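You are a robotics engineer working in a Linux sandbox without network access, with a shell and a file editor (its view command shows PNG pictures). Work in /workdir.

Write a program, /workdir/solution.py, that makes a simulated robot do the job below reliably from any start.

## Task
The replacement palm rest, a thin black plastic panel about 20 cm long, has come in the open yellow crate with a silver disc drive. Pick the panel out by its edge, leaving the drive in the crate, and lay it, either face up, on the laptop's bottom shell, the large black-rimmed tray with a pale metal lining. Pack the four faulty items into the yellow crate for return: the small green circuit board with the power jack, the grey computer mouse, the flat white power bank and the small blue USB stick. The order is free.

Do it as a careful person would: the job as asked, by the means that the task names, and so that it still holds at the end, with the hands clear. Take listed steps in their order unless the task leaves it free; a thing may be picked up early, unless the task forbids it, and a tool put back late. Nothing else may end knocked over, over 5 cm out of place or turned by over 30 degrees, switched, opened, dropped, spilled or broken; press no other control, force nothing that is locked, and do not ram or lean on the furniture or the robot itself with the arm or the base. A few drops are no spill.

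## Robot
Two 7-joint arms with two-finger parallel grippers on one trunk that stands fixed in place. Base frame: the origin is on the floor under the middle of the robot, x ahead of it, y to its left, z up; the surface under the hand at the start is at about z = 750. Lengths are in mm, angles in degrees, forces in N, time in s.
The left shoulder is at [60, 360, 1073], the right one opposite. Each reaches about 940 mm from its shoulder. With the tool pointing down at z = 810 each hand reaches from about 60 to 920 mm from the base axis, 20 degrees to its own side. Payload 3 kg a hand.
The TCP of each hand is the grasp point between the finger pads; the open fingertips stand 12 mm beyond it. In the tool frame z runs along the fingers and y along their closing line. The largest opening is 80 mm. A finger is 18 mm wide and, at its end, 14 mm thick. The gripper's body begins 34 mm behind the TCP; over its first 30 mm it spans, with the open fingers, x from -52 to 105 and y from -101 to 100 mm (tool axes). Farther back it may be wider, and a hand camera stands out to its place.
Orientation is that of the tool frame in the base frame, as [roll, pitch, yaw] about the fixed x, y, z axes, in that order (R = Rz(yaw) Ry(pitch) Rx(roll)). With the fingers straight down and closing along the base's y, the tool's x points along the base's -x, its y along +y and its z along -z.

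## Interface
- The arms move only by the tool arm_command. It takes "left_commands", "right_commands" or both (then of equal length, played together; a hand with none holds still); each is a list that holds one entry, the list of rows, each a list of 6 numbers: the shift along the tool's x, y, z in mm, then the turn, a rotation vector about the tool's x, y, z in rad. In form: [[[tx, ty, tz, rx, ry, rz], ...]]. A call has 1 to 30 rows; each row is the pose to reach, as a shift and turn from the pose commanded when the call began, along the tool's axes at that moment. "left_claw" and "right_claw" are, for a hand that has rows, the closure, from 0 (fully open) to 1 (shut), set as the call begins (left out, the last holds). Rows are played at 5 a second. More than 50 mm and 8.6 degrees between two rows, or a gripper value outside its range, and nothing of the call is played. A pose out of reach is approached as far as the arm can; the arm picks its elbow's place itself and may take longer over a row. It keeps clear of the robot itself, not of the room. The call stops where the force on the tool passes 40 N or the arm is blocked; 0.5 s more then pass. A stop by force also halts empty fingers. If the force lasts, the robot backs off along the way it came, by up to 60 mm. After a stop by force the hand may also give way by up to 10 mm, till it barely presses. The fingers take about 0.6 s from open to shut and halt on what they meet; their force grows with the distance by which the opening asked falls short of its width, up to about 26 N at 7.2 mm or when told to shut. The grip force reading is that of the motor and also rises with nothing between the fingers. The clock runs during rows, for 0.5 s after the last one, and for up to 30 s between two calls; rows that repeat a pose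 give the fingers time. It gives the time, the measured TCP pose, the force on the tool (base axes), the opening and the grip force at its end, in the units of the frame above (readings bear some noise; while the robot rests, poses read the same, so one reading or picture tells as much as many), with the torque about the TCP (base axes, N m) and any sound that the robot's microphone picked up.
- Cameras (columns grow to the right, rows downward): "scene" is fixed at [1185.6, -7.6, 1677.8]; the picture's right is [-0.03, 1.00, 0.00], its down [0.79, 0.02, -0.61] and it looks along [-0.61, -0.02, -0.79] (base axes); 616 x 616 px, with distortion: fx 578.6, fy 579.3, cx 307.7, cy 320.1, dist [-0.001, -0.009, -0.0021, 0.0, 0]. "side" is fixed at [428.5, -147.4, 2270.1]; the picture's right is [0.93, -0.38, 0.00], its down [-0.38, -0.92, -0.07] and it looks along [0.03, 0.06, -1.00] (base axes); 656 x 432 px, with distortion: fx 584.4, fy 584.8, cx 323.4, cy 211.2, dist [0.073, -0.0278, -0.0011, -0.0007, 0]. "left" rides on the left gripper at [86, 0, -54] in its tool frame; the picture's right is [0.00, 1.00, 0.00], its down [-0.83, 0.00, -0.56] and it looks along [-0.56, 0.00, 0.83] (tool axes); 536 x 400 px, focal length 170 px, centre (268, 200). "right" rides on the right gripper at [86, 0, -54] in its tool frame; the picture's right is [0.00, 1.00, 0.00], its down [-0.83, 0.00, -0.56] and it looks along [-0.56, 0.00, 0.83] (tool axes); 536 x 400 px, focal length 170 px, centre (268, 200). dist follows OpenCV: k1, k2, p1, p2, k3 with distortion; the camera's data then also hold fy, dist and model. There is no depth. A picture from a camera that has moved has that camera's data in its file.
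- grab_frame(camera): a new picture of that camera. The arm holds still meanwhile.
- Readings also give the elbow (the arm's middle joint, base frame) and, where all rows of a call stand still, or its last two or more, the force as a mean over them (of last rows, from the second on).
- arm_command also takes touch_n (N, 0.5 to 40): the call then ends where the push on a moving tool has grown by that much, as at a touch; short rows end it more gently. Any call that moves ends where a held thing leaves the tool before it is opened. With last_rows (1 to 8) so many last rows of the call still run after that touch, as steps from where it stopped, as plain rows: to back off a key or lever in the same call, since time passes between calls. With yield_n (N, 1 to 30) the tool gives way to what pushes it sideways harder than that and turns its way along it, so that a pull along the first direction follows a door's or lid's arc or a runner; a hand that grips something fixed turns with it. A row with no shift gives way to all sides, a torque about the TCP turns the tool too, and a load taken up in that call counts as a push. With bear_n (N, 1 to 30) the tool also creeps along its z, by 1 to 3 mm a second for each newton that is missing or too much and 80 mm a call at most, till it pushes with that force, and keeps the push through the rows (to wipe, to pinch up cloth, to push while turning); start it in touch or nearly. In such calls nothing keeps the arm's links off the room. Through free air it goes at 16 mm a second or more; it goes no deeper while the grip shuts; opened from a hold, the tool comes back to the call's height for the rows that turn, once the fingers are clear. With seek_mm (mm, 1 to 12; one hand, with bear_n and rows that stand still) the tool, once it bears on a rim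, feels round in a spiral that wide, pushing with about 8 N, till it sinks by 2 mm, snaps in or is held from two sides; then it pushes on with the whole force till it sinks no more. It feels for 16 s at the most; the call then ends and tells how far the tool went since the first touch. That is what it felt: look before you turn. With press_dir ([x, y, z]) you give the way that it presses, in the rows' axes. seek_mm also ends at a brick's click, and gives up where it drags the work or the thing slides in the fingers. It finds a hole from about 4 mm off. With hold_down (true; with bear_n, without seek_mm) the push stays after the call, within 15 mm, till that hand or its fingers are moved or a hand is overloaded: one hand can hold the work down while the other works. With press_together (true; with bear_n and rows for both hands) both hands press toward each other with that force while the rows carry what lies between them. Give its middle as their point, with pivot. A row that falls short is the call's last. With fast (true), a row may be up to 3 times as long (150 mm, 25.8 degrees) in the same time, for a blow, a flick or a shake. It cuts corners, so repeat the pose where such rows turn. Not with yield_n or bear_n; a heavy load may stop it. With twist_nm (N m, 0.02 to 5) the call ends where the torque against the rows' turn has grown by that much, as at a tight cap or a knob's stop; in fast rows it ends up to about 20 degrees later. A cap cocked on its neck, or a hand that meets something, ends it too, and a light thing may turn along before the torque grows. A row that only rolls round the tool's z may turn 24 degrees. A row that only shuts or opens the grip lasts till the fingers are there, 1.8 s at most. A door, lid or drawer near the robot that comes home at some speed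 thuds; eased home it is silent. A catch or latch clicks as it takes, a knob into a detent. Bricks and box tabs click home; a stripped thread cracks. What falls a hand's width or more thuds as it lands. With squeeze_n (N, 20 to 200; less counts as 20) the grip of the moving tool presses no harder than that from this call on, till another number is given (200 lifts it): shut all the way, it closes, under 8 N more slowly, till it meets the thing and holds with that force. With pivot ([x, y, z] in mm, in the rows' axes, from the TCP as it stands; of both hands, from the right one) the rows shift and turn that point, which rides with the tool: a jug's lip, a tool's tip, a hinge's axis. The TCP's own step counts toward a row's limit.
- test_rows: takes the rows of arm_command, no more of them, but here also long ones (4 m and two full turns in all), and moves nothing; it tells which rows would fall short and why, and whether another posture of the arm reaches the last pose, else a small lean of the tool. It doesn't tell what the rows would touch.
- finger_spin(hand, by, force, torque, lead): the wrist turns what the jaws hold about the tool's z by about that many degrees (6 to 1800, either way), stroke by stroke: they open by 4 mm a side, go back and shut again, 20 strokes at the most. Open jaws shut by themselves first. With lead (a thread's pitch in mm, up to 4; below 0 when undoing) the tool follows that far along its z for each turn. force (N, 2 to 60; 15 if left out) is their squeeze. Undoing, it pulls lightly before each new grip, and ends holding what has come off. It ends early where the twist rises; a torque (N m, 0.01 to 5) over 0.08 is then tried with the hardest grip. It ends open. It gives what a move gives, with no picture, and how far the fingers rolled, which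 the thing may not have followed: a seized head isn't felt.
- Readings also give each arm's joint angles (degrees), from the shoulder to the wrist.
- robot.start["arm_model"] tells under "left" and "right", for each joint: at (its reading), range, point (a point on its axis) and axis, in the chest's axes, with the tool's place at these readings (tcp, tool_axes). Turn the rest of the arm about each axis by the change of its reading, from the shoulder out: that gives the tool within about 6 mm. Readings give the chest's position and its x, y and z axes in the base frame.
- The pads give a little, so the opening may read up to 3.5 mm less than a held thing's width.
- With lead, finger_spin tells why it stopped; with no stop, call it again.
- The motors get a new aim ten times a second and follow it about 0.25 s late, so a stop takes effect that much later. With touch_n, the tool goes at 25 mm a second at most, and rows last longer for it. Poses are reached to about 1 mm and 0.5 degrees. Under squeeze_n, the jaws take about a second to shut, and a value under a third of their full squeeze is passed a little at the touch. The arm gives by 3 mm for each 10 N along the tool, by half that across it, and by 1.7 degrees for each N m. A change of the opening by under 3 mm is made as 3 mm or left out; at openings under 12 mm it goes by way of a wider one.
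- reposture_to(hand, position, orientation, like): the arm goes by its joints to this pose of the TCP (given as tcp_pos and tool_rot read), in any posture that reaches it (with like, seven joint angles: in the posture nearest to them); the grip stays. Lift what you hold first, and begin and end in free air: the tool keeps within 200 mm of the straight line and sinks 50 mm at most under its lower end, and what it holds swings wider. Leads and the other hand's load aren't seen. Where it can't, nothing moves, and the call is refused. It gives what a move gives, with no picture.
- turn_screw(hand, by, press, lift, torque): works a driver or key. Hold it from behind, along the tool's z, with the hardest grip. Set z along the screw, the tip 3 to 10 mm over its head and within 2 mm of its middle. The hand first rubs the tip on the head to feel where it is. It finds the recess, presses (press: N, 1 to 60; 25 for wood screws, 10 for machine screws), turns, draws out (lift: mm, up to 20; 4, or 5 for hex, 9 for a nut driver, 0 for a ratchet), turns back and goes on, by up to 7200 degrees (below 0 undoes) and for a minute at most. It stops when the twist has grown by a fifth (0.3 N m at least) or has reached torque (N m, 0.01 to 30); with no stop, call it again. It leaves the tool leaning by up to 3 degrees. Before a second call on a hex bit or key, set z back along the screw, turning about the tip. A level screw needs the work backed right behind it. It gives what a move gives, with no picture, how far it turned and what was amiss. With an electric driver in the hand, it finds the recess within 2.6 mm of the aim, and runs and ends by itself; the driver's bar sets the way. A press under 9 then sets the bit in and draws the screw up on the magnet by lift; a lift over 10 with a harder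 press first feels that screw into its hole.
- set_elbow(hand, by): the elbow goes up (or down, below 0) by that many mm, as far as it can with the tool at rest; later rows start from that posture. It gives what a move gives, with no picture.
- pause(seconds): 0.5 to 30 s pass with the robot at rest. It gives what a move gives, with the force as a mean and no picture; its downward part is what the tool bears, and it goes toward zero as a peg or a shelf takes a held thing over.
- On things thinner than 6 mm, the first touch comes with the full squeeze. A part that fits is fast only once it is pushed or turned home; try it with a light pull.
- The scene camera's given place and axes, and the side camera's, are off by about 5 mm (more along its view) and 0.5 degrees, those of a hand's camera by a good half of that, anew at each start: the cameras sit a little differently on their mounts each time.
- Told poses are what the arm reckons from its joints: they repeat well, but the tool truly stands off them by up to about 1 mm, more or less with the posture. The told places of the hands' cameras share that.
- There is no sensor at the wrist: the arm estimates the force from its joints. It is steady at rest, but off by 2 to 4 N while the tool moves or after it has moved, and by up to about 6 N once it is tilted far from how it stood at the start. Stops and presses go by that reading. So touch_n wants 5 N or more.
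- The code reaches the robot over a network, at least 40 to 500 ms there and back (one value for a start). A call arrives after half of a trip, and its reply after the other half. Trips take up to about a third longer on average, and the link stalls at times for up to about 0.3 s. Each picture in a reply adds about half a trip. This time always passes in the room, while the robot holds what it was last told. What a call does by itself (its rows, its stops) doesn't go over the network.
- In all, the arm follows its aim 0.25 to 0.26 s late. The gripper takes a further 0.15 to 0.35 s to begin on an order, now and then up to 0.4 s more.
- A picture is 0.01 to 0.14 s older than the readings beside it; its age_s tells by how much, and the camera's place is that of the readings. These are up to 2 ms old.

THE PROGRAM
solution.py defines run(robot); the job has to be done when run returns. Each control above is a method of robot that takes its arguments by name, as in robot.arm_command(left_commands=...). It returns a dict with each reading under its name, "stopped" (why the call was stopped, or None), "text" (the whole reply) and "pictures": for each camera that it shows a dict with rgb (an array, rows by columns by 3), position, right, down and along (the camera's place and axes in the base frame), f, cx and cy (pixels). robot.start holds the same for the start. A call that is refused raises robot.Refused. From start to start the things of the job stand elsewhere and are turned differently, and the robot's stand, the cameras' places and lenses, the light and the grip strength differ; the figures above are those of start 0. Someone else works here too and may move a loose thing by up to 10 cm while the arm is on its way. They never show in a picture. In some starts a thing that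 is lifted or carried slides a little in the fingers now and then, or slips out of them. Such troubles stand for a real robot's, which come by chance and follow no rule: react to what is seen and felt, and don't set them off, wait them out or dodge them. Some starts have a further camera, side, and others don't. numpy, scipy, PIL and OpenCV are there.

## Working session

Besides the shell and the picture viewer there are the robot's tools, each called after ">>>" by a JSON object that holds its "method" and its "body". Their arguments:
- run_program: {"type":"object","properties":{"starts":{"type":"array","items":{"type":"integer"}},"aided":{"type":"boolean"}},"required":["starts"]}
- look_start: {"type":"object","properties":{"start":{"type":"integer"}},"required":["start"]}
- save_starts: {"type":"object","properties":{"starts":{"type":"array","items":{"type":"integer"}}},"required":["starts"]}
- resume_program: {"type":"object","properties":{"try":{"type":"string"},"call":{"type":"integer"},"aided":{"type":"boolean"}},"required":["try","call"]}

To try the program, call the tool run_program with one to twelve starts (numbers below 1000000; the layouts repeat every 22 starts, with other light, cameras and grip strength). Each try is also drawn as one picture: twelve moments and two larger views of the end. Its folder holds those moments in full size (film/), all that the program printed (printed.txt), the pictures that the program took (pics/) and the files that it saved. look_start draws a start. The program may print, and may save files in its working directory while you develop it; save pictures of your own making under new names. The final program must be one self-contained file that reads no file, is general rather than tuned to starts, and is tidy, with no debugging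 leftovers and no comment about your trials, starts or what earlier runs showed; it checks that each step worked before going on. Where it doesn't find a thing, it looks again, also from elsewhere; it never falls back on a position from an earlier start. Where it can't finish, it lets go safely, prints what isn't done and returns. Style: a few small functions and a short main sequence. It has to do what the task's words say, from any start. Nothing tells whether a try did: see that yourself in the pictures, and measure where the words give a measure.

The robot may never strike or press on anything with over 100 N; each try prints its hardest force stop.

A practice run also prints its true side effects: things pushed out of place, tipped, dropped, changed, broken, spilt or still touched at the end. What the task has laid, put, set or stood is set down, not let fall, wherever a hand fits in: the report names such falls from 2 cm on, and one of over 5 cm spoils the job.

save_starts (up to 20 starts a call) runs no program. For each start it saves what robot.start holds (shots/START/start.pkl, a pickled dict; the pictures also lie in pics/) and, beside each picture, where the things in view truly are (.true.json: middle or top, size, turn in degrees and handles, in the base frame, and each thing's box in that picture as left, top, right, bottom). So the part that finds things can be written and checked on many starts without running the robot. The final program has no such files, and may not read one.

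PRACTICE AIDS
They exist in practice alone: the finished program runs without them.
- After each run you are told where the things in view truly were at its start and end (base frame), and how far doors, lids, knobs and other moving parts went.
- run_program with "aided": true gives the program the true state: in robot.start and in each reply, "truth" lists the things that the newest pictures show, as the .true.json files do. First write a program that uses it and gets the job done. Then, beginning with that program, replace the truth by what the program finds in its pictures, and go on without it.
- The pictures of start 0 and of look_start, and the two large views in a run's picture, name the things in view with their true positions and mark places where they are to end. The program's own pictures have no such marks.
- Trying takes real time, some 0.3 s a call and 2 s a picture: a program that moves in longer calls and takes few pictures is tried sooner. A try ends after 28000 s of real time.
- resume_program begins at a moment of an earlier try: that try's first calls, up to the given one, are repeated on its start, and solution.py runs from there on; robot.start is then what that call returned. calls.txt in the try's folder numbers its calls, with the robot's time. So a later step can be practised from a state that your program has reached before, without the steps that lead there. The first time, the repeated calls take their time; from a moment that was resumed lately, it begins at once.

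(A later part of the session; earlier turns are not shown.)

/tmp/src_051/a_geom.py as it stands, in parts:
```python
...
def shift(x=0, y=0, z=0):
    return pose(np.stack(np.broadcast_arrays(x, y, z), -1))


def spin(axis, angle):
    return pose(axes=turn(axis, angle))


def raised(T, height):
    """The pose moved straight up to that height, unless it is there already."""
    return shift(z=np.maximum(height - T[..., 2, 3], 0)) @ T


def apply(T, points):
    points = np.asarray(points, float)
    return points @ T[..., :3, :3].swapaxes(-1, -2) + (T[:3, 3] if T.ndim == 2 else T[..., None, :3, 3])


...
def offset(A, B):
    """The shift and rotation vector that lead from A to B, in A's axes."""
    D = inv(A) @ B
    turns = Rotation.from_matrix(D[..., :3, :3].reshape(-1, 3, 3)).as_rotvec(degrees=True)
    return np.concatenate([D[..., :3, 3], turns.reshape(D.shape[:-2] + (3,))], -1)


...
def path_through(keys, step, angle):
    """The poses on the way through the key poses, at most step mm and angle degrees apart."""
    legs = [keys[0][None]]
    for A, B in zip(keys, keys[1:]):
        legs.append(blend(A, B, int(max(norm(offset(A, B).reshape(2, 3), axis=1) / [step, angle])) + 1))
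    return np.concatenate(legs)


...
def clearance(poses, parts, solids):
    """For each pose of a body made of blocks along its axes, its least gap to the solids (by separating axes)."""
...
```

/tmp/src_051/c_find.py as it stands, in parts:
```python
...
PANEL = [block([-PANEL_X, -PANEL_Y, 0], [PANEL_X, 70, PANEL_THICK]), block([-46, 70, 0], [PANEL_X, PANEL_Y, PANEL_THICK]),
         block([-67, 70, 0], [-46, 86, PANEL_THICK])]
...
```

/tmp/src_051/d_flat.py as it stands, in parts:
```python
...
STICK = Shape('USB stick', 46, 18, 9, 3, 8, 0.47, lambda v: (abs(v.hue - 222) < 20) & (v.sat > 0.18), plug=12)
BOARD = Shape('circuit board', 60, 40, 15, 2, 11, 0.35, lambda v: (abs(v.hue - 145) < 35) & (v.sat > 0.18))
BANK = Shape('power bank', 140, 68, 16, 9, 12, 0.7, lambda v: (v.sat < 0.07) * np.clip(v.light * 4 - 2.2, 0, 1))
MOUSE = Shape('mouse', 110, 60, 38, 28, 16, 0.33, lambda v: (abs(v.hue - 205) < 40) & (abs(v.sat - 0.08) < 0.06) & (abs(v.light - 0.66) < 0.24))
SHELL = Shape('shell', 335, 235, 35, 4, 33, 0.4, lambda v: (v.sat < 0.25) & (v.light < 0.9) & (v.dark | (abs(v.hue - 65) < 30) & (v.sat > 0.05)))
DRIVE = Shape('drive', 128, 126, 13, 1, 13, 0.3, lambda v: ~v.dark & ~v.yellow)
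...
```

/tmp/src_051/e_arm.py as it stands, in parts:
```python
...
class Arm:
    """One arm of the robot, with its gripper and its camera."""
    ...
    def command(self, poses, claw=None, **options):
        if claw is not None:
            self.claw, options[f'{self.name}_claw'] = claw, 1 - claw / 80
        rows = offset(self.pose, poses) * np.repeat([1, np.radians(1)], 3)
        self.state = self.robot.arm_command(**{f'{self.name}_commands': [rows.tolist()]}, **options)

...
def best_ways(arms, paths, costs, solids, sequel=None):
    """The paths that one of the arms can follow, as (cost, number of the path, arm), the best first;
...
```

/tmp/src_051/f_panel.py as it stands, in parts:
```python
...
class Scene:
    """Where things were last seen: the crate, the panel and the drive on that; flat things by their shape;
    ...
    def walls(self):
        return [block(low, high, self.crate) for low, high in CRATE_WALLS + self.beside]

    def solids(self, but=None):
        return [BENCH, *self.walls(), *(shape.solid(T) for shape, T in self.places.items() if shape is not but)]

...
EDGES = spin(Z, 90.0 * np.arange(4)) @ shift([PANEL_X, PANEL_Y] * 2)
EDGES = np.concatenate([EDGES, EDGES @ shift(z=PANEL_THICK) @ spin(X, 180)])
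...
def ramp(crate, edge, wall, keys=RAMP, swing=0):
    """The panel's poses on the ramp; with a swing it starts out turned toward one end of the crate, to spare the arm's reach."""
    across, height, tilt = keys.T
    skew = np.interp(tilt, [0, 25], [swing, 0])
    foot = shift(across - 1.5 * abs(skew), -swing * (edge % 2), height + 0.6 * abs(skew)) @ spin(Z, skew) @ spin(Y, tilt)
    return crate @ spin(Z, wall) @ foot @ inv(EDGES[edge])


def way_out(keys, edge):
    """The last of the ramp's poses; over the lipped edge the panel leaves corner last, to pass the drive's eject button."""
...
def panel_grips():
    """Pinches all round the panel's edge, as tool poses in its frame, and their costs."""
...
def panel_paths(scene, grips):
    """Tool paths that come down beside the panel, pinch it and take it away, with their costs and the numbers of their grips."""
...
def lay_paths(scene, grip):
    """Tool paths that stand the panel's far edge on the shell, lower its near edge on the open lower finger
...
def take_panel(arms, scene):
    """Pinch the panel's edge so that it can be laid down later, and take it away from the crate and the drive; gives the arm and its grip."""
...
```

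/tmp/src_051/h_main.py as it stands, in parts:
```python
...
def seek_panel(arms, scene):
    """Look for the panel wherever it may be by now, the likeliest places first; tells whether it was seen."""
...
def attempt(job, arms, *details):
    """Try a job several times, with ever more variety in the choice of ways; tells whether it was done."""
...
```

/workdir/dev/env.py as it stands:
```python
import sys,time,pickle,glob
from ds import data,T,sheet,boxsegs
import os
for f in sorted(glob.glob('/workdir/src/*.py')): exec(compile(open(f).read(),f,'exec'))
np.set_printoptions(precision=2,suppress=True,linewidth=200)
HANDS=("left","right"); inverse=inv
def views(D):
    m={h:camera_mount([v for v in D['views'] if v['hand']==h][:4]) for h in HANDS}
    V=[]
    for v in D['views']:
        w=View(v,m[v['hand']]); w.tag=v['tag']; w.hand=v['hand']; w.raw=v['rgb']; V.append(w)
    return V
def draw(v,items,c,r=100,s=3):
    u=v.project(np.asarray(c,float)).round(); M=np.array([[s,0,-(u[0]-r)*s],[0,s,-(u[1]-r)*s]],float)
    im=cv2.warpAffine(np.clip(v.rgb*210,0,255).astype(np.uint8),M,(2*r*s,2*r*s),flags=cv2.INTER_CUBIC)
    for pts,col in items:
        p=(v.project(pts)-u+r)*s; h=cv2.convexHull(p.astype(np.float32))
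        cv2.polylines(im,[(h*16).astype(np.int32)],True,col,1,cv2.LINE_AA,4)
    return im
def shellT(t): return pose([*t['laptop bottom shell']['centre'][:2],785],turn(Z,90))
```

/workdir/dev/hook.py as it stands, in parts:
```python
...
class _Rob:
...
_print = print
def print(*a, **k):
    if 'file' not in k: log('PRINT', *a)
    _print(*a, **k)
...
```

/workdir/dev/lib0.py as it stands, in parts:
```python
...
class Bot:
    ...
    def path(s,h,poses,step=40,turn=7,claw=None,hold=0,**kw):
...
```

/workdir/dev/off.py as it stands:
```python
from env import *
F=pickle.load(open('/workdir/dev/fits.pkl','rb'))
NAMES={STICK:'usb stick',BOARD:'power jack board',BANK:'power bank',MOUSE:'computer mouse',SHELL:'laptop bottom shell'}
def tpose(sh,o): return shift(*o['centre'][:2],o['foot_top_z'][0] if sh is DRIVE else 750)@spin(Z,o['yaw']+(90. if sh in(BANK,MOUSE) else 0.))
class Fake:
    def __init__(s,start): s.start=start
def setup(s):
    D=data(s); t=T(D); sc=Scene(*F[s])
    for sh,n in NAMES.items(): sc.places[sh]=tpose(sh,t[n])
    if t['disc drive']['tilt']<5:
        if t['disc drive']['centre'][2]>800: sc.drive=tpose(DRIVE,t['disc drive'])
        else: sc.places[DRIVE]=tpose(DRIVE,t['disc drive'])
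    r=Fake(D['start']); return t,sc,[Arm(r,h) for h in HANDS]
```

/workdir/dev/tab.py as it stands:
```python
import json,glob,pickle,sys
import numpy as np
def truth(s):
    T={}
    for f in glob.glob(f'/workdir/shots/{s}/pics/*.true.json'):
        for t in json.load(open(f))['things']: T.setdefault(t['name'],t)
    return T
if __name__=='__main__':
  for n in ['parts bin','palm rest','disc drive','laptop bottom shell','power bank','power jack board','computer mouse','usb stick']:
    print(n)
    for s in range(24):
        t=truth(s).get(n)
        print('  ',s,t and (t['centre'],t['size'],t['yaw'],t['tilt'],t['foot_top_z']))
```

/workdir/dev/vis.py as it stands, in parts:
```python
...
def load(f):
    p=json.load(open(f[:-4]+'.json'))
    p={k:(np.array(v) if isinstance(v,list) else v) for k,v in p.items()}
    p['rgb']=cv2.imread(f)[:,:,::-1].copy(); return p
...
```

```bash
cd /workdir; cat dev/t25.py; cat dev/ds.py | head -40; ls shots | tr '\n' ' '; python3 - <<'E'
import sys; sys.path.insert(0,'dev')
from tab import *
for s in range(22):
    t=truth(s); p,d,tr,c=[t.get(n) for n in ('palm rest','disc drive','disc drive tray','parts bin')]
    print(s,c['centre'][:2],c['yaw'],p['centre'],p['yaw'],p['tilt'],d and (d['centre'],d['yaw'],d['tilt']),tr and (tr['axis'],tr['handles']))
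E
```

```text
from off import *
s=int(sys.argv[1]); t,sc,arms=setup(s); paths,costs,plans=panel_paths(sc)
W=best_ways(arms,paths,costs,sc.solids()); c,n,arm,q=W[int(sys.argv[2])]; g=plans[n][0]; print(arm.name,g.round(1))
lp,lc=lay_paths(sc,g); far=(EDGES[:4,:3,0]@g[:3,2]).argmax()
for p,c,k in zip(lp,lc,itertools.product((far,far+4),(0,90,180,270),(0,-40,40),(30,40))):
    if k[2]: continue
    ch=arm.chain; Q=ch.postures(p[:1])[0]; ok=abs(ch.forward(Q)[0]-p[0]).max((1,2))<1
    o='%s c %.0f start ok %d'%(k[1:]+(int(k[0]),),c,ok.sum())
    if ok.any():
        j=Q[ok]; tr=[]
        for T_ in p: j=ch.step(ch.step(j,T_),T_); tr.append(j)
        tr=np.stack(tr,1); tools,pts,_=ch.forward(tr); err=abs(tools-p)[...,:3,:].max((2,3))
        m=np.minimum(tr-ch.low-[0,0,0,15,0,42,0],ch.high-tr); b=(m.min((1,2))-err.max(1)).argmax()
        o+=' margin %.0f at step,joint %s err %.0f at %d'%(m[b].min(),np.array(np.unravel_index(m[b].argmin(),m[b].shape)),err[b].max(),err[b].argmax())+' strain %.0f'%ch.strain(Q[ok],np.array([p]*ok.sum()),sc.solids())[0].min()
    print(o,p[10,:3,3].round(),p[10,:3,2].round(1),p[10,:3,0].round(1))
import pickle,glob,numpy as np,cv2
def data(s):
    f=glob.glob(f'/workdir/runs/01[56]_start{s}/data.pkl')[0]
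    return pickle.load(open(f,'rb'))
def sheet(ims,out,cols,sc=1,labels=None):
    o=[]
    for i,im in enumerate(ims):
        im=np.ascontiguousarray(im)
        if im.ndim==2: im=cv2.cvtColor(np.clip(im,0,255).astype(np.uint8),cv2.COLOR_GRAY2RGB)
        im=np.clip(im,0,255).astype(np.uint8)
        if sc!=1: im=cv2.resize(im,None,fx=sc,fy=sc,interpolation=cv2.INTER_CUBIC if sc>1 else cv2.INTER_AREA)
        im=im.copy()
        if labels: cv2.putText(im,str(labels[i]),(4,14),0,0.5,(255,0,0),1)
        o.append(im)
    H=max(i.shape[0] for i in o);W=max(i.shape[1] for i in o)
    o=[cv2.copyMakeBorder(i,0,H-i.shape[0],0,W-i.shape[1],0) for i in o]
    while len(o)%cols: o.append(o[0]*0)
    cv2.imwrite('/workdir/v/'+out+'.png',np.vstack([np.hstack(o[i:i+cols]) for i in range(0,len(o),cols)])[:,:,::-1])
from vis import proj
from lib0 import *
def T(D): 
    t={x['name']:x for x in D['start']['truth']}
    for v in D['views']:
        for k,x in v['truth'].items(): t.setdefault(k,x)
    return t
def crop(v,c,r=90,s=4):
    u=proj(v,c).round().astype(int); M=np.array([[s,0,-(u[0]-r)*s+(s-1)/2],[0,s,-(u[1]-r)*s+(s-1)/2]],float)
    im=cv2.warpAffine(v['rgb'],M,(2*r*s,2*r*s),flags=cv2.INTER_CUBIC)
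    w=dict(v); w.update(f=v['f']*s,cx=(v['cx']-u[0]+r)*s,cy=(v['cy']-u[1]+r)*s,rgb=im); return w
def wire(w,segs,col=(0,255,255)):
    for a,b in segs:
        p=proj(w,np.array([a,b]))-0.5
        if np.isfinite(p).all(): cv2.line(w['rgb'],tuple((p[0]*16).astype(int).tolist()),tuple((p[1]*16).astype(int).tolist()),col,1,cv2.LINE_AA,4)
def boxsegs(lo,hi):
    import itertools
    P=list(itertools.product(*zip(lo,hi))); return np.array([(a,b) for a in P for b in P if a<b and sum(x!=y for x,y in zip(a,b))==1],float)
0 1 10 11 12 13 14 15 16 17 18 19 2 20 21 22 23 24 25 26 27 28 29 3 30 31 32 33 34 35 36 37 38 39 4 5 6 7 8 9 0 [524.0, -16.0] -130.0 [460.0, -50.0, 881.0] 180.0 0 ([456.0, -58.0, 890.0], -173.0, 0) ([0.12, -0.99, 0.0], [[464.0, -123.0, 892.0]])
1 [400.0, -101.0] -71.0 [361.0, 10.0, 836.0] -170.0 48 ([328.0, 157.0, 756.0], -162.0, 0) ([0.3, -0.95, 0.0], [[347.0, 94.0, 758.0]])
2 [394.0, -112.0] 118.0 [360.0, -50.0, 881.0] -180.0 0 ([356.0, -58.0, 890.0], -173.0, 0) ([0.12, -0.99, 0.0], [[364.0, -123.0, 892.0]])
3 [518.0, -41.0] -4.0 [460.0, 50.0, 881.0] -180.0 0 ([456.0, 42.0, 890.0], -173.0, 0) ([0.12, -0.99, 0.0], [[464.0, -23.0, 892.0]])
4 [440.0, -77.0] -163.0 [360.0, -50.0, 881.0] 180.0 0 ([356.0, -58.0, 890.0], -173.0, 0) ([0.12, -0.99, 0.0], [[364.0, -123.0, 892.0]])
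5 [406.0, -104.0] 35.0 [360.0, -50.0, 881.0] -180.0 0 ([356.0, -58.0, 890.0], -173.0, 0) ([0.12, -0.99, 0.0], [[364.0, -123.0, 892.0]])
6 [454.0, 16.0] -99.0 [410.0, 0.0, 881.0] 180.0 0 ([406.0, -8.0, 890.0], -173.0, 0) ([0.12, -0.99, 0.0], [[414.0, -73.0, 892.0]])
7 [298.0, -131.0] -2.0 [310.0, -50.0, 881.0] -180.0 0 ([306.0, -58.0, 890.0], -173.0, 0) ([0.12, -0.99, 0.0], [[314.0, -123.0, 892.0]])
8 [400.0, -120.0] 43.0 [360.0, -50.0, 881.0] -180.0 0 ([356.0, -58.0, 890.0], -173.0, 0) ([0.12, -0.99, 0.0], [[364.0, -123.0, 892.0]])
9 [445.0, -106.0] -177.0 [460.0, -50.0, 881.0] -180.0 0 ([456.0, -58.0, 890.0], -173.0, 0) ([0.12, -0.99, 0.0], [[464.0, -123.0, 892.0]])
10 [548.0, 52.0] -178.0 [468.0, -41.0, 839.0] -164.0 84 None None
11 [326.0, -76.0] -89.0 [311.0, -37.0, 841.0] -179.0 54 ([317.0, -80.0, 808.0], -179.0, 48) ([0.01, -0.67, -0.75], [[317.0, -125.0, 760.0]])
12 [425.0, -75.0] 95.0 [414.0, -26.0, 847.0] -175.0 62 ([414.0, -53.0, 816.0], -175.0, 62) ([0.04, -0.47, -0.88], [[417.0, -86.0, 758.0]])
13 [380.0, -6.0] 118.0 [360.0, -50.0, 881.0] -180.0 0 ([356.0, -58.0, 890.0], -173.0, 0) ([0.12, -0.99, 0.0], [[364.0, -123.0, 892.0]])
14 [446.0, -38.0] 124.0 [410.0, 0.0, 881.0] 180.0 0 ([406.0, -8.0, 890.0], -173.0, 0) ([0.12, -0.99, 0.0], [[414.0, -73.0, 892.0]])
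15 [435.0, -191.0] 179.0 [332.0, -98.0, 832.0] 179.0 63 None None
16 [490.0, 7.0] 13.0 [395.0, -44.0, 832.0] -167.0 63 ([359.0, -56.0, 804.0], -167.0, 52) ([0.22, -0.97, 0.0], [[372.0, -121.0, 805.0]])
17 [381.0, -57.0] 26.0 [360.0, -100.0, 881.0] -180.0 0 ([356.0, -108.0, 890.0], -173.0, 0) ([0.12, -0.99, 0.0], [[364.0, -173.0, 892.0]])
18 [475.0, -33.0] 63.0 [410.0, -50.0, 881.0] 180.0 0 ([406.0, -58.0, 890.0], -173.0, 0) ([0.12, -0.99, 0.0], [[414.0, -123.0, 892.0]])
19 [597.0, -26.0] -9.0 [499.0, -14.0, 834.0] 171.0 67 ([477.0, -29.0, 811.0], 171.0, 67) ([-0.16, -0.99, 0.0], [[465.0, -94.0, 812.0]])
20 [405.0, -120.0] 2.0 [410.0, -50.0, 881.0] 180.0 0 ([406.0, -58.0, 890.0], -173.0, 0) ([0.12, -0.99, 0.0], [[414.0, -123.0, 892.0]])
21 [412.0, -129.0] -88.0 [360.0, -100.0, 881.0] -180.0 0 ([356.0, -108.0, 890.0], -173.0, 0) ([0.12, -0.99, 0.0], [[364.0, -173.0, 892.0]])
```

```bash
cd /workdir; cat dev/off.py; cat > dev/t60.py <<'E'
from off import *
import sys
def routes_tagged(scene):
    crate, panel = scene.crate, scene.panel
    edges = inv(crate) @ panel @ EDGES
    upward = np.nonzero(edges[:, 2, 2] > 0)[0]
    out=[]
    for edge, wall, swing, lift in itertools.product(upward[upward > 0], (0, 180), (0, -18, 18), (22, 70, 120)):
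        keys, lifted = way_out(ramp(crate, edge, wall, swing=swing), edge), shift(z=lift) @ panel
        cost = 0.08 * lift + 0.03 * norm(offset(panel, keys[0])[3:]) + 0.4 * abs(swing)
        if clearance(path_through(keys, 20, 6), PANEL, scene.walls()).min() > 2:
            out.append((edge,wall,swing,lift,[panel, lifted, raised(keys[0], lifted[2, 3]), *keys], cost))
    return out
for s in map(int,sys.argv[1:]):
    t,sc,arms=setup(s)
    R=routes_tagged(sc); line='%2d'%s
    grips, grip_costs = panel_grips()
    @functools.cache
    def laying(arm, hold):
        ways = best_ways([arm], *lay_paths(sc, grips[hold]), sc.solids())
        return max(ways[0][0] - 10, 0) if ways else np.inf
    for e in sorted({r[0] for r in R}):
        sel=[r for r in R if r[0]==e]
        panel_paths.__globals__['panel_routes']=lambda scene: [(r[4],r[5]) for r in sel]
        paths,costs,holds=panel_paths(sc,grips)
        W=best_ways(arms,paths,costs+grip_costs[holds],sc.solids(),lambda arm,n: laying(arm,holds[n])) if paths else []
        line+=' | e%d '%e+('%5.1f %s grip %s'%(W[0][0],W[0][2].name[0],grips[holds[W[0][1]]][:2,3].round()) if W else 'none')
    print(line,flush=True)
E
cd dev; export OMP_NUM_THREADS=1 OPENBLAS_NUM_THREADS=1; (timeout 550 python3 t60.py 0 2 3 4 5 6 7 8 > /tmp/a.txt 2>&1 &  timeout 550 python3 t60.py 9 13 14 17 18 20 21 > /tmp/b.txt 2>&1; wait); cat /tmp/a.txt /tmp/b.txt
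```

```text
from env import *
F=pickle.load(open('/workdir/dev/fits.pkl','rb'))
NAMES={STICK:'usb stick',BOARD:'power jack board',BANK:'power bank',MOUSE:'computer mouse',SHELL:'laptop bottom shell'}
def tpose(sh,o): return shift(*o['centre'][:2],o['foot_top_z'][0] if sh is DRIVE else 750)@spin(Z,o['yaw']+(90. if sh in(BANK,MOUSE) else 0.))
class Fake:
    def __init__(s,start): s.start=start
def setup(s):
    D=data(s); t=T(D); sc=Scene(*F[s])
    for sh,n in NAMES.items(): sc.places[sh]=tpose(sh,t[n])
    if t['disc drive']['tilt']<5:
        if t['disc drive']['centre'][2]>800: sc.drive=tpose(DRIVE,t['disc drive'])
        else: sc.places[DRIVE]=tpose(DRIVE,t['disc drive'])
    r=Fake(D['start']); return t,sc,[Arm(r,h) for h in HANDS]
Traceback (most recent call last):
  File "/workdir/dev/t60.py", line 15, in <module>
    t,sc,arms=setup(s)
              ~~~~~^^^
  File "/workdir/dev/off.py", line 8, in setup
    D=data(s); t=T(D); sc=Scene(*F[s])
  File "/workdir/dev/ds.py", line 3, in data
    f=glob.glob(f'/workdir/runs/01[56]_start{s}/data.pkl')[0]
      ~~~~~~~~~~~~~~~~~~~~~~~~~~~~~~~~~~~~~~~~~~~~~~~~~~~~^^^
IndexError: list index out of range
Traceback (most recent call last):
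  File "/workdir/dev/t60.py", line 15, in <module>
    t,sc,arms=setup(s)
              ~~~~~^^^
  File "/workdir/dev/off.py", line 8, in setup
    D=data(s); t=T(D); sc=Scene(*F[s])
  File "/workdir/dev/ds.py", line 3, in data
    f=glob.glob(f'/workdir/runs/01[56]_start{s}/data.pkl')[0]
      ~~~~~~~~~~~~~~~~~~~~~~~~~~~~~~~~~~~~~~~~~~~~~~~~~~~~^^^
IndexError: list index out of range
```

```bash
cd /workdir; cat > dev/off2.py <<'E'
from env import *
from tab import truth
F=pickle.load(open('/workdir/dev/fits.pkl','rb'))
NAMES={STICK:'usb stick',BOARD:'power jack board',BANK:'power bank',MOUSE:'computer mouse',SHELL:'laptop bottom shell'}
def tpose(sh,o): return shift(*o['centre'][:2],o['foot_top_z'][0] if sh is DRIVE else 750)@spin(Z,o['yaw']+(90. if sh in(BANK,MOUSE) else 0.))
class Fake:
    def __init__(s,start): s.start=start
def setup(s):
    t=truth(s); sc=Scene(*F[s])
    for sh,n in NAMES.items():
        if n in t: sc.places[sh]=tpose(sh,t[n])
    if 'disc drive' in t and t['disc drive']['tilt']<5:
        if t['disc drive']['centre'][2]>800: sc.drive=tpose(DRIVE,t['disc drive'])
        else: sc.places[DRIVE]=tpose(DRIVE,t['disc drive'])
    r=Fake(pickle.load(open(f'/workdir/shots/{s}/start.pkl','rb'))); return t,sc,[Arm(r,h) for h in HANDS]
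E
sed -i 's/from off import/from off2 import/' dev/t60.py
cd dev; export OMP_NUM_THREADS=1 OPENBLAS_NUM_THREADS=1; (timeout 550 python3 t60.py 0 2 3 4 5 6 7 8 > /tmp/a.txt 2>&1 &  timeout 550 python3 t60.py 9 13 14 17 18 20 21 > /tmp/b.txt 2>&1; wait); cat /tmp/a.txt /tmp/b.txt
```

```text
Traceback (most recent call last):
  File "/workdir/dev/t60.py", line 15, in <module>
    t,sc,arms=setup(s)
              ~~~~~^^^
  File "/workdir/dev/off2.py", line 9, in setup
    t=truth(s); sc=Scene(*F[s])
                          ~^^^
KeyError: 0
Traceback (most recent call last):
  File "/workdir/dev/t60.py", line 15, in <module>
    t,sc,arms=setup(s)
              ~~~~~^^^
  File "/workdir/dev/off2.py", line 9, in setup
    t=truth(s); sc=Scene(*F[s])
                          ~^^^
KeyError: 9
```

```bash
cd /workdir/dev; python3 - <<'E'
import pickle,numpy as np
np.set_printoptions(precision=2,suppress=True)
F=pickle.load(open('fits.pkl','rb')); print(sorted(F))
k=[k for k in F if k%22==9][0]; print(F[k])
E
sed -i 's/t=truth(s); sc=Scene(\*F\[s\])/t=truth(s); sc=Scene(*[F[k] for k in F if k%22==s%22][0])/' off2.py
export OMP_NUM_THREADS=1 OPENBLAS_NUM_THREADS=1; (timeout 550 python3 t60.py 0 2 3 4 5 6 7 8 > /tmp/a.txt 2>&1 &  timeout 550 python3 t60.py 9 13 14 17 18 20 21 > /tmp/b.txt 2>&1; wait); cat /tmp/a.txt /tmp/b.txt
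```

```text
[44, 45, 46, 47, 48, 49, 50, 51, 52, 53, 54, 55, 56, 57, 58, 59, 60, 61, 62, 63, 64, 65]
(array([[  -1.  ,    0.05,    0.  ,  444.38],
       [  -0.05,   -1.  ,    0.  , -104.69],
       [   0.  ,    0.  ,    1.  ,  750.  ],
       [   0.  ,    0.  ,    0.  ,    1.  ]]), array([[  1.  ,  -0.  ,   0.  , 458.92],
       [  0.  ,   1.  ,   0.  , -49.73],
       [  0.  ,   0.  ,   1.  , 875.  ],
       [  0.  ,   0.  ,   0.  ,   1.  ]]))
 0 | e1  27.4 r grip [ 45. -90.] | e2 none | e3  32.4 l grip [-45.  90.]
 2 | e1 none | e2  40.9 r grip [78. 75.] | e3  18.3 l grip [78. 75.]
 3 | e1 none | e2  36.6 l grip [78. 90.] | e3  32.5 l grip [78. 90.]
 4 | e1 none | e2 none | e3  38.1 l grip [ 0. 90.]
 5 | e1 none | e2  18.1 l grip [78. 75.] | e3  25.4 l grip [75. 90.]
 6 | e1  15.5 r grip [ 15. -90.] | e2 none | e3 none
 7 | e1 none | e2  15.4 r grip [78. 75.] | e3  36.0 r grip [78. 90.]
 8 | e1 none | e2  18.7 l grip [78. 75.] | e3  17.9 l grip [15. 90.]
 9 | e1 none | e2  35.8 l grip [78. 45.] | e3  36.6 l grip [-15.  90.]
13 | e1  11.6 r grip [ 30. -90.] | e2  26.7 r grip [ 78. -75.] | e3 none
14 | e1 none | e2 none | e3  29.7 l grip [-15.  90.]
17 | e1  32.1 r grip [ 78. -90.] | e2  29.7 r grip [ 78. -90.] | e3 none
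18 | e1  38.0 r grip [-75. -90.] | e2 none | e3 none
20 | e1 none | e2  24.3 l grip [78. 75.] | e3  39.2 l grip [78. 90.]
21 | e1 none | e2 none | e3   9.7 l grip [ 0. 90.]
```

>>> {"method": "resume_program", "body": {"try": "051_start251", "call": 42, "aided": true}}

```text
start 251: the program ran to its end; ended at 117 s after 1 calls; force stops 0; side effects: palm rest is still touched; picture: runs/053_start251/film.png
truly, at the start (base frame, mm): palm rest middle [460.0, -50.0, 881.0], turned -180.0 degrees; laptop bottom shell middle [831.0, -17.0, 775.0], turned 90.0 degrees; power bank middle [441.0, 454.0, 757.0], turned -85.0 degrees; parts bin middle [445.0, -106.0, 812.0], turned -177.0 degrees; power jack board middle [398.0, 216.0, 757.0], turned -152.0 degrees; computer mouse middle [436.0, -336.0, 769.0], turned 24.0 degrees; usb stick middle [486.0, 163.0, 754.0], turned 20.0 degrees; disc drive tray middle [452.0, -69.0, 889.0], slid to 0.0 (shut 0.0, open 95.0); disc drive middle [456.0, -58.0, 890.0], turned -173.0 degrees
truly, at the end (base frame, mm): palm rest middle [496.0, -64.0, 897.0], turned 105.0 degrees; laptop bottom shell middle [831.0, -17.0, 775.0], turned 90.0 degrees; power bank middle [441.0, 454.0, 757.0], turned -85.0 degrees; parts bin middle [445.0, -106.0, 812.0], turned -177.0 degrees; power jack board middle [398.0, 216.0, 757.0], turned -152.0 degrees; computer mouse middle [436.0, -336.0, 769.0], turned 24.0 degrees; usb stick middle [486.0, 163.0, 754.0], turned 20.0 degrees; disc drive middle [487.0, -62.0, 905.0], turned 112.0 degrees; disc drive tray middle [475.0, -62.0, 902.0], slid to 0.0 (shut 0.0, open 95.0); laptop display middle [846.0, -31.0, 758.0], turned 90.0 degrees; tweezers middle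 [658.0, 256.0, 754.0], turned 90.0 degrees; tweezers leg middle [652.0, 253.0, 754.0], turned to -0.0 degrees (shut 0.0, open 6.0); soldering iron cord middle [832.0, -277.0, 777.0]; steel parts dish middle [730.0, 300.0, 759.0], turned 86.0 degrees; display hinge rail middle [891.0, -215.0, 754.0], turned 177.0 degrees; white aerial wire middle [958.0, -89.0, 762.0]
truly, parts that move: disc drive tray slides from 0 (shut) to 95 (open) mm: 0 at the start, 0 to 0 on the way, 0 at the end; tweezers leg turns from 0 (shut) to 6 (open) degrees: -0 at the start, -0 to -0 on the way, -0 at the end; bit case lid turns from 0 (shut) to 180 (open) degrees: 180 at the start, 180 to 180 on the way, 180 at the end
{'name': 'palm rest', 'centre': [497.0, -64.0, 897.0], 'size': [178.0, 204.0, 13.0], 'yaw': 105.0, 'tilt': 8, 'foot_top_z': [876.0, 919.0]}
{'name': 'parts bin', 'centre': [445.0, -106.0, 812.0], 'size': [150.0, 235.0, 125.0], 'yaw': -177.0, 'tilt': 0, 'foot_top_z': [750.0, 875.0], 'handles': [[439.0, 8.0, 815.0]]}
{'name': 'disc drive', 'centre': [487.0, -62.0, 905.0], 'size': [128.0, 126.0, 13.0], 'yaw': 112.0, 'tilt': 8, 'foot_top_z': [889.0, 921.0]}
{'name': 'disc drive tray', 'centre': [476.0, -62.0, 902.0], 'handles': [[427.0, -87.0, 897.0]], 'moves': 'slides', 'axis': [-0.91, -0.38, -0.14], 'now': 0.0, 'shut_open': [0.0, 95.0]}
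{}
```

```bash
cd /workdir; ls runs | awk -F_ '{print $1}' | sort | uniq -c | tr '\n' ' '; grep -l TRAY runs/*/log.txt; head -c 1500 runs/051_start251/pics/04*_left.json | head -40
```

```text
      1 003       1 004       1 005       1 006       1 007       2 008       2 009       1 010       1 011       2 012       1 013       2 014      11 015      11 016       1 017       3 018       4 019       4 020       2 021       2 022       4 023       6 024       4 025       2 026       6 027       6 028       6 029       6 030      12 031      12 032      12 033      12 034      12 035       1 036      12 037       1 038       1 039      10 040       1 041       1 042       1 043       1 044      12 045      10 046       1 047       1 048      12 049       1 050      12 051       1 052       1 053 runs/028_start78/log.txt
runs/034_start167/log.txt
==> runs/051_start251/pics/040_left.json <==
{"position": [407.7, -60.5, 1165.7], "right": [0.7681, 0.6402, 0.0048], "down": [0.6302, -0.7573, 0.1715], "along": [0.1135, -0.1288, -0.9852], "f": 170.0, "cx": 268.0, "cy": 200.0, "age_s": 0.025}
==> runs/051_start251/pics/043_left.json <==
{"position": [460.2, 88.0, 1132.5], "right": [0.9965, -0.084, -0.002], "down": [-0.0682, -0.8229, 0.564], "along": [-0.0491, -0.5619, -0.8258], "f": 170.0, "cx": 268.0, "cy": 200.0, "age_s": 0.037}
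```

```bash
cd /workdir; cat > dev/x_ramp.py <<'E'

def _state(o):
    t = {x['name']: x for x in o['truth']}
    p, d, tr, c = (t.get(n) for n in ('palm rest', 'disc drive', 'disc drive tray', 'parts bin'))
    _print('P', p['centre'], p['yaw'], p['tilt'], 'D', d and (d['centre'], d['yaw'], d['tilt'], d['foot_top_z'][0]), 'T', tr and (tr['handles'][0], tr['now']), 'C', c['centre'][:2], c['yaw'], 'F', o.get('left_contact_force'))
def run(robot):
    arm = Arm(robot, 'left'); arm.claw = 0
    o = robot.grab_frame(camera='scene'); _state(o)
    crate = shift(444.4, -105.3, 750) @ spin(Z, -177)
    best = None
    for wall in (0, 180):
        for swing in (-18, 18):
            keys = ramp(crate, 3, wall, swing=swing)
            path = path_through(keys, 13, 2.5)
            e = norm(apply(path, [[0, 0, 6.5]])[:, 0] - [497, -64, 897], axis=1)
            if best is None or e.min() < best[0]: best = e.min(), e.argmin(), path, wall, swing
    e, k, path, wall, swing = best
    _print(e, k, wall, swing, len(path))
    grip = inv(path[k]) @ arm.pose
    path = (path @ grip)[k + 1:]
    for i in range(0, 30, 2):
        arm.command(path[i:i + 2]); _state(arm.state)
E
./mk src/*.py dev/hook.py dev/x_ramp.py
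```

```text
(no output)
```

>>> {"method": "resume_program", "body": {"try": "051_start251", "call": 42, "aided": true}}

```text
start 251: the program ran to its end; ended at 135 s after 16 calls; force stops 0; side effects: disc drive tipped; palm rest is still touched; picture: runs/054_start251/film.png
truly, at the start (base frame, mm): palm rest middle [460.0, -50.0, 881.0], turned -180.0 degrees; laptop bottom shell middle [831.0, -17.0, 775.0], turned 90.0 degrees; power bank middle [441.0, 454.0, 757.0], turned -85.0 degrees; parts bin middle [445.0, -106.0, 812.0], turned -177.0 degrees; power jack board middle [398.0, 216.0, 757.0], turned -152.0 degrees; computer mouse middle [436.0, -336.0, 769.0], turned 24.0 degrees; usb stick middle [486.0, 163.0, 754.0], turned 20.0 degrees; disc drive tray middle [452.0, -69.0, 889.0], slid to 0.0 (shut 0.0, open 95.0); disc drive middle [456.0, -58.0, 890.0], turned -173.0 degrees
truly, at the end (base frame, mm): palm rest middle [482.0, -85.0, 855.0], turned 93.0 degrees; laptop bottom shell middle [831.0, -17.0, 775.0], turned 90.0 degrees; power bank middle [441.0, 454.0, 757.0], turned -85.0 degrees; parts bin middle [436.0, -106.0, 812.0], turned -176.0 degrees; power jack board middle [398.0, 216.0, 757.0], turned -152.0 degrees; computer mouse middle [436.0, -336.0, 769.0], turned 24.0 degrees; usb stick middle [486.0, 163.0, 754.0], turned 20.0 degrees; disc drive middle [422.0, -94.0, 801.0], turned 94.0 degrees; disc drive tray middle [414.0, -90.0, 794.0], slid to 0.1 (shut 0.0, open 95.0); laptop display middle [846.0, -31.0, 758.0], turned 90.0 degrees; tweezers middle [658.0, 256.0, 754.0], turned 90.0 degrees; tweezers leg middle [652.0, 253.0, 754.0], turned to -0.0 degrees (shut 0.0, open 6.0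); soldering iron cord middle [832.0, -277.0, 777.0]
truly, parts that move: disc drive tray slides from 0 (shut) to 95 (open) mm: 0 at the start, 0 to 0.1 on the way, 0.1 at the end; tweezers leg turns from 0 (shut) to 6 (open) degrees: -0 at the start, -0 to -0 on the way, -0 at the end
P [497.0, -64.0, 897.0] 105.0 8 D ([487.0, -62.0, 905.0], 112.0, 8, 889.0) T ([427.0, -87.0, 897.0], 0.0) C [445.0, -106.0] -177.0 F None
2.1044229082732455 4 0 18 48
P [492.0, -69.0, 889.0] 102.0 13 D ([482.0, -67.0, 896.0], 109.0, 13, 875.0) T ([421.0, -89.0, 884.0], 0.0) C [445.0, -106.0] -177.0 F [-3.5, -1.0, 0.5]
P [487.0, -75.0, 882.0] 100.0 16 D ([476.0, -72.0, 888.0], 107.0, 16, 862.0) T ([415.0, -91.0, 871.0], 0.0) C [445.0, -106.0] -177.0 F [-3.2, -2.3, 1.1]
P [482.0, -79.0, 878.0] 97.0 21 D ([435.0, -92.0, 869.0], 94.0, 21, 840.0) T ([373.0, -95.0, 848.0], 0.0) C [442.0, -106.0] -176.0 F [-1.2, 0.4, 1.6]
P [477.0, -81.0, 875.0] 95.0 24 D ([434.0, -92.0, 864.0], 94.0, 24, 832.0) T ([373.0, -96.0, 839.0], 0.1) C [442.0, -106.0] -176.0 F [-1.7, 0.6, 0.8]
P [474.0, -83.0, 872.0] 94.0 29 D ([432.0, -94.0, 858.0], 94.0, 29, 821.0) T ([373.0, -97.0, 827.0], 0.1) C [442.0, -106.0] -176.0 F [-0.9, 0.2, 0.8]
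P [470.0, -85.0, 869.0] 93.0 34 D ([429.0, -94.0, 852.0], 94.0, 34, 811.0) T ([373.0, -98.0, 816.0], 0.1) C [441.0, -106.0] -176.0 F [-0.3, 0.6, 0.1]
P [466.0, -87.0, 867.0] 93.0 38 D ([426.0, -95.0, 847.0], 94.0, 38, 803.0) T ([373.0, -98.0, 808.0], 0.1) C [441.0, -106.0] -176.0 F [-1.3, 0.1, -1.6]
P [464.0, -86.0, 863.0] 93.0 42 D ([422.0, -94.0, 837.0], 94.0, 42, 789.0) T ([372.0, -98.0, 793.0], 0.1) C [439.0, -106.0] -176.0 F [-2.8, -0.1, -0.1]
P [460.0, -86.0, 861.0] 93.0 46 D ([418.0, -93.0, 830.0], 94.0, 46, 779.0) T ([371.0, -97.0, 783.0], 0.1) C [438.0, -106.0] -176.0 F [-0.2, 0.0, -1.1]
P [457.0, -87.0, 853.0] 93.0 52 D ([413.0, -94.0, 812.0], 94.0, 52, 757.0) T ([371.0, -98.0, 761.0], 0.1) C [436.0, -106.0] -176.0 F [0.1, -1.0, -0.7]
P [452.0, -86.0, 847.0] 93.0 56 D ([412.0, -95.0, 811.0], 94.0, 53, 757.0) T ([371.0, -98.0, 759.0], 0.1) C [436.0, -106.0] -176.0 F [-0.7, 0.8, 1.5]
P [459.0, -87.0, 848.0] 93.0 61 D ([414.0, -95.0, 810.0], 94.0, 51, 757.0) T ([371.0, -98.0, 760.0], 0.1) C [436.0, -106.0] -176.0 F [-2.4, -0.3, 0.8]
P [465.0, -86.0, 850.0] 93.0 65 D ([415.0, -95.0, 808.0], 94.0, 48, 757.0) T ([370.0, -98.0, 760.0], 0.1) C [436.0, -106.0] -176.0 F [-0.6, 0.0, -0.5]
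P [472.0, -86.0, 853.0] 93.0 70 D ([418.0, -95.0, 806.0], 94.0, 46, 757.0) T ([370.0, -98.0, 760.0], 0.1) C [436.0, -106.0] -176.0 F [0.4, 0.1, -0.2]
P [483.0, -85.0, 855.0] 93.0 75 D ([422.0, -94.0, 801.0], 94.0, 40, 756.0) T ([370.0, -98.0, 760.0], 0.1) C [436.0, -106.0] -176.0 F [-1.6, 0.0, -0.6]
```

```bash
cd /workdir; python3 - <<'E'
s=open('dev/x_ramp.py').read()
s=s[:s.index("    for i in range(0, 30, 2)")]+"""    for a, b in SPLIT:
        arm.command(path[a:b]); _state(arm.state)
SPLIT = [(0, 11), (11, 24)]
"""
open('dev/x_ramp.py','w').write(s)
E
./mk src/*.py dev/hook.py dev/x_ramp.py
```

```text
(no output)
```

>>> {"method": "resume_program", "body": {"try": "051_start251", "call": 42, "aided": true}}

```text
start 251: the program ran to its end; ended at 123 s after 3 calls; force stops 0; side effects: palm rest is still touched; picture: runs/055_start251/film.png
truly, at the start (base frame, mm): palm rest middle [460.0, -50.0, 881.0], turned -180.0 degrees; laptop bottom shell middle [831.0, -17.0, 775.0], turned 90.0 degrees; power bank middle [441.0, 454.0, 757.0], turned -85.0 degrees; parts bin middle [445.0, -106.0, 812.0], turned -177.0 degrees; power jack board middle [398.0, 216.0, 757.0], turned -152.0 degrees; computer mouse middle [436.0, -336.0, 769.0], turned 24.0 degrees; usb stick middle [486.0, 163.0, 754.0], turned 20.0 degrees; disc drive tray middle [452.0, -69.0, 889.0], slid to 0.0 (shut 0.0, open 95.0); disc drive middle [456.0, -58.0, 890.0], turned -173.0 degrees
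truly, at the end (base frame, mm): palm rest middle [457.0, -87.0, 850.0], turned 93.0 degrees; laptop bottom shell middle [831.0, -17.0, 775.0], turned 90.0 degrees; power bank middle [441.0, 454.0, 757.0], turned -85.0 degrees; parts bin middle [439.0, -105.0, 812.0], turned -176.0 degrees; power jack board middle [398.0, 216.0, 757.0], turned -152.0 degrees; computer mouse middle [436.0, -336.0, 769.0], turned 24.0 degrees; usb stick middle [486.0, 163.0, 754.0], turned 20.0 degrees; disc drive middle [414.0, -90.0, 811.0], turned 94.0 degrees; disc drive tray middle [409.0, -85.0, 802.0], slid to 0.0 (shut 0.0, open 95.0); laptop display middle [846.0, -31.0, 758.0], turned 90.0 degrees; tweezers middle [658.0, 256.0, 754.0], turned 90.0 degrees; tweezers leg middle [652.0, 253.0, 754.0], turned to -0.0 degrees (shut 0.0, open 6.0); soldering iron cord middle [832.0, -277.0, 777.0]
truly, parts that move: disc drive tray slides from 0 (shut) to 95 (open) mm: 0 at the start, 0 to 0 on the way, 0 at the end; tweezers leg turns from 0 (shut) to 6 (open) degrees: -0 at the start, -0 to -0 on the way, -0 at the end
P [497.0, -64.0, 897.0] 105.0 8 D ([487.0, -62.0, 905.0], 112.0, 8, 889.0) T ([427.0, -87.0, 897.0], 0.0) C [445.0, -106.0] -177.0 F None
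2.1044229082732455 4 0 18 48
P [472.0, -85.0, 871.0] 94.0 31 D ([430.0, -89.0, 855.0], 94.0, 31, 817.0) T ([373.0, -93.0, 822.0], 0.0) C [442.0, -105.0] -176.0 F [-1.8, 0.0, 0.9]
P [457.0, -87.0, 850.0] 93.0 60 D ([414.0, -90.0, 811.0], 94.0, 53, 757.0) T ([373.0, -93.0, 759.0], 0.0) C [439.0, -105.0] -176.0 F [-1.4, 0.5, -0.3]
```

```bash
cd /workdir; cat > dev/x_take.py <<'E'

def _state(o):
    t = {x['name']: x for x in o['truth']}
    p, d, tr, c = (t.get(n) for n in ('palm rest', 'disc drive', 'disc drive tray', 'parts bin'))
    _print('P', p and (p['centre'], p['yaw'], p['tilt']), 'D', d and (d['centre'], d['yaw'], d['tilt'], d['foot_top_z'][0]), 'T', tr and (tr['handles'][0], tr['now']), 'C', c and (c['centre'][:2], c['yaw']))
class _Rec:
    def __init__(s, r): s.r = r; s.start = r.start; s.Refused = r.Refused; s.calls = []
    def __getattr__(s, name):
        def f(**k):
            o = getattr(s.r, name)(**k); s.calls.append((name, k)); _pickle.dump(s.calls, open('calls.pkl', 'wb')); return o
        return f
def run(robot):
    robot = _Rob(_Rec(robot))
    arms, scene = [Arm(robot, 'left'), Arm(robot, 'right')], Scene()
    arms[0].other, arms[1].other = arms[::-1]
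    attempt(survey, arms, scene); seek_panel(arms, scene)
    take_panel(arms, scene)
E
./mk src/*.py dev/hook.py dev/x_take.py
```

```text
(no output)
```

>>> {"method": "run_program", "body": {"starts": [251], "aided": true}}

```text
start 251: the program ran to its end; ended at 129 s after 44 calls; force stops 0; side effects: palm rest is still touched; picture: runs/056_start251/film.png
truly, at the start (base frame, mm): palm rest middle [460.0, -50.0, 881.0], turned -180.0 degrees; laptop bottom shell middle [831.0, -17.0, 775.0], turned 90.0 degrees; power bank middle [441.0, 454.0, 757.0], turned -85.0 degrees; parts bin middle [445.0, -106.0, 812.0], turned -177.0 degrees; power jack board middle [398.0, 216.0, 757.0], turned -152.0 degrees; computer mouse middle [436.0, -336.0, 769.0], turned 24.0 degrees; usb stick middle [486.0, 163.0, 754.0], turned 20.0 degrees; disc drive tray middle [452.0, -69.0, 889.0], slid to 0.0 (shut 0.0, open 95.0); disc drive middle [456.0, -58.0, 890.0], turned -173.0 degrees
truly, at the end (base frame, mm): palm rest middle [491.0, -85.0, 997.0], turned 93.0 degrees; laptop bottom shell middle [831.0, -17.0, 775.0], turned 90.0 degrees; power bank middle [441.0, 454.0, 757.0], turned -85.0 degrees; parts bin middle [439.0, -106.0, 812.0], turned -176.0 degrees; power jack board middle [398.0, 216.0, 757.0], turned -152.0 degrees; computer mouse middle [436.0, -336.0, 769.0], turned 24.0 degrees; usb stick middle [486.0, 163.0, 754.0], turned 20.0 degrees; disc drive middle [441.0, -93.0, 760.0], turned 94.0 degrees; disc drive tray middle [430.0, -89.0, 759.0], slid to 0.0 (shut 0.0, open 95.0)
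truly, parts that move: disc drive tray slides from 0 (shut) to 95 (open) mm: 0 at the start, 0 to 0 on the way, 0 at the end; tweezers leg turns from 0 (shut) to 6 (open) degrees: -0 at the start, -0 to -0 on the way, -0 at the end; bit case lid turns from 0 (shut) to 180 (open) degrees: 180 at the start, 180 to 180 on the way, 180 at the end; disc drive eject button slides from 0 (shut) to 2 (open) mm: -0 at the start, -0 to -0 on the way, -0 at the end
```

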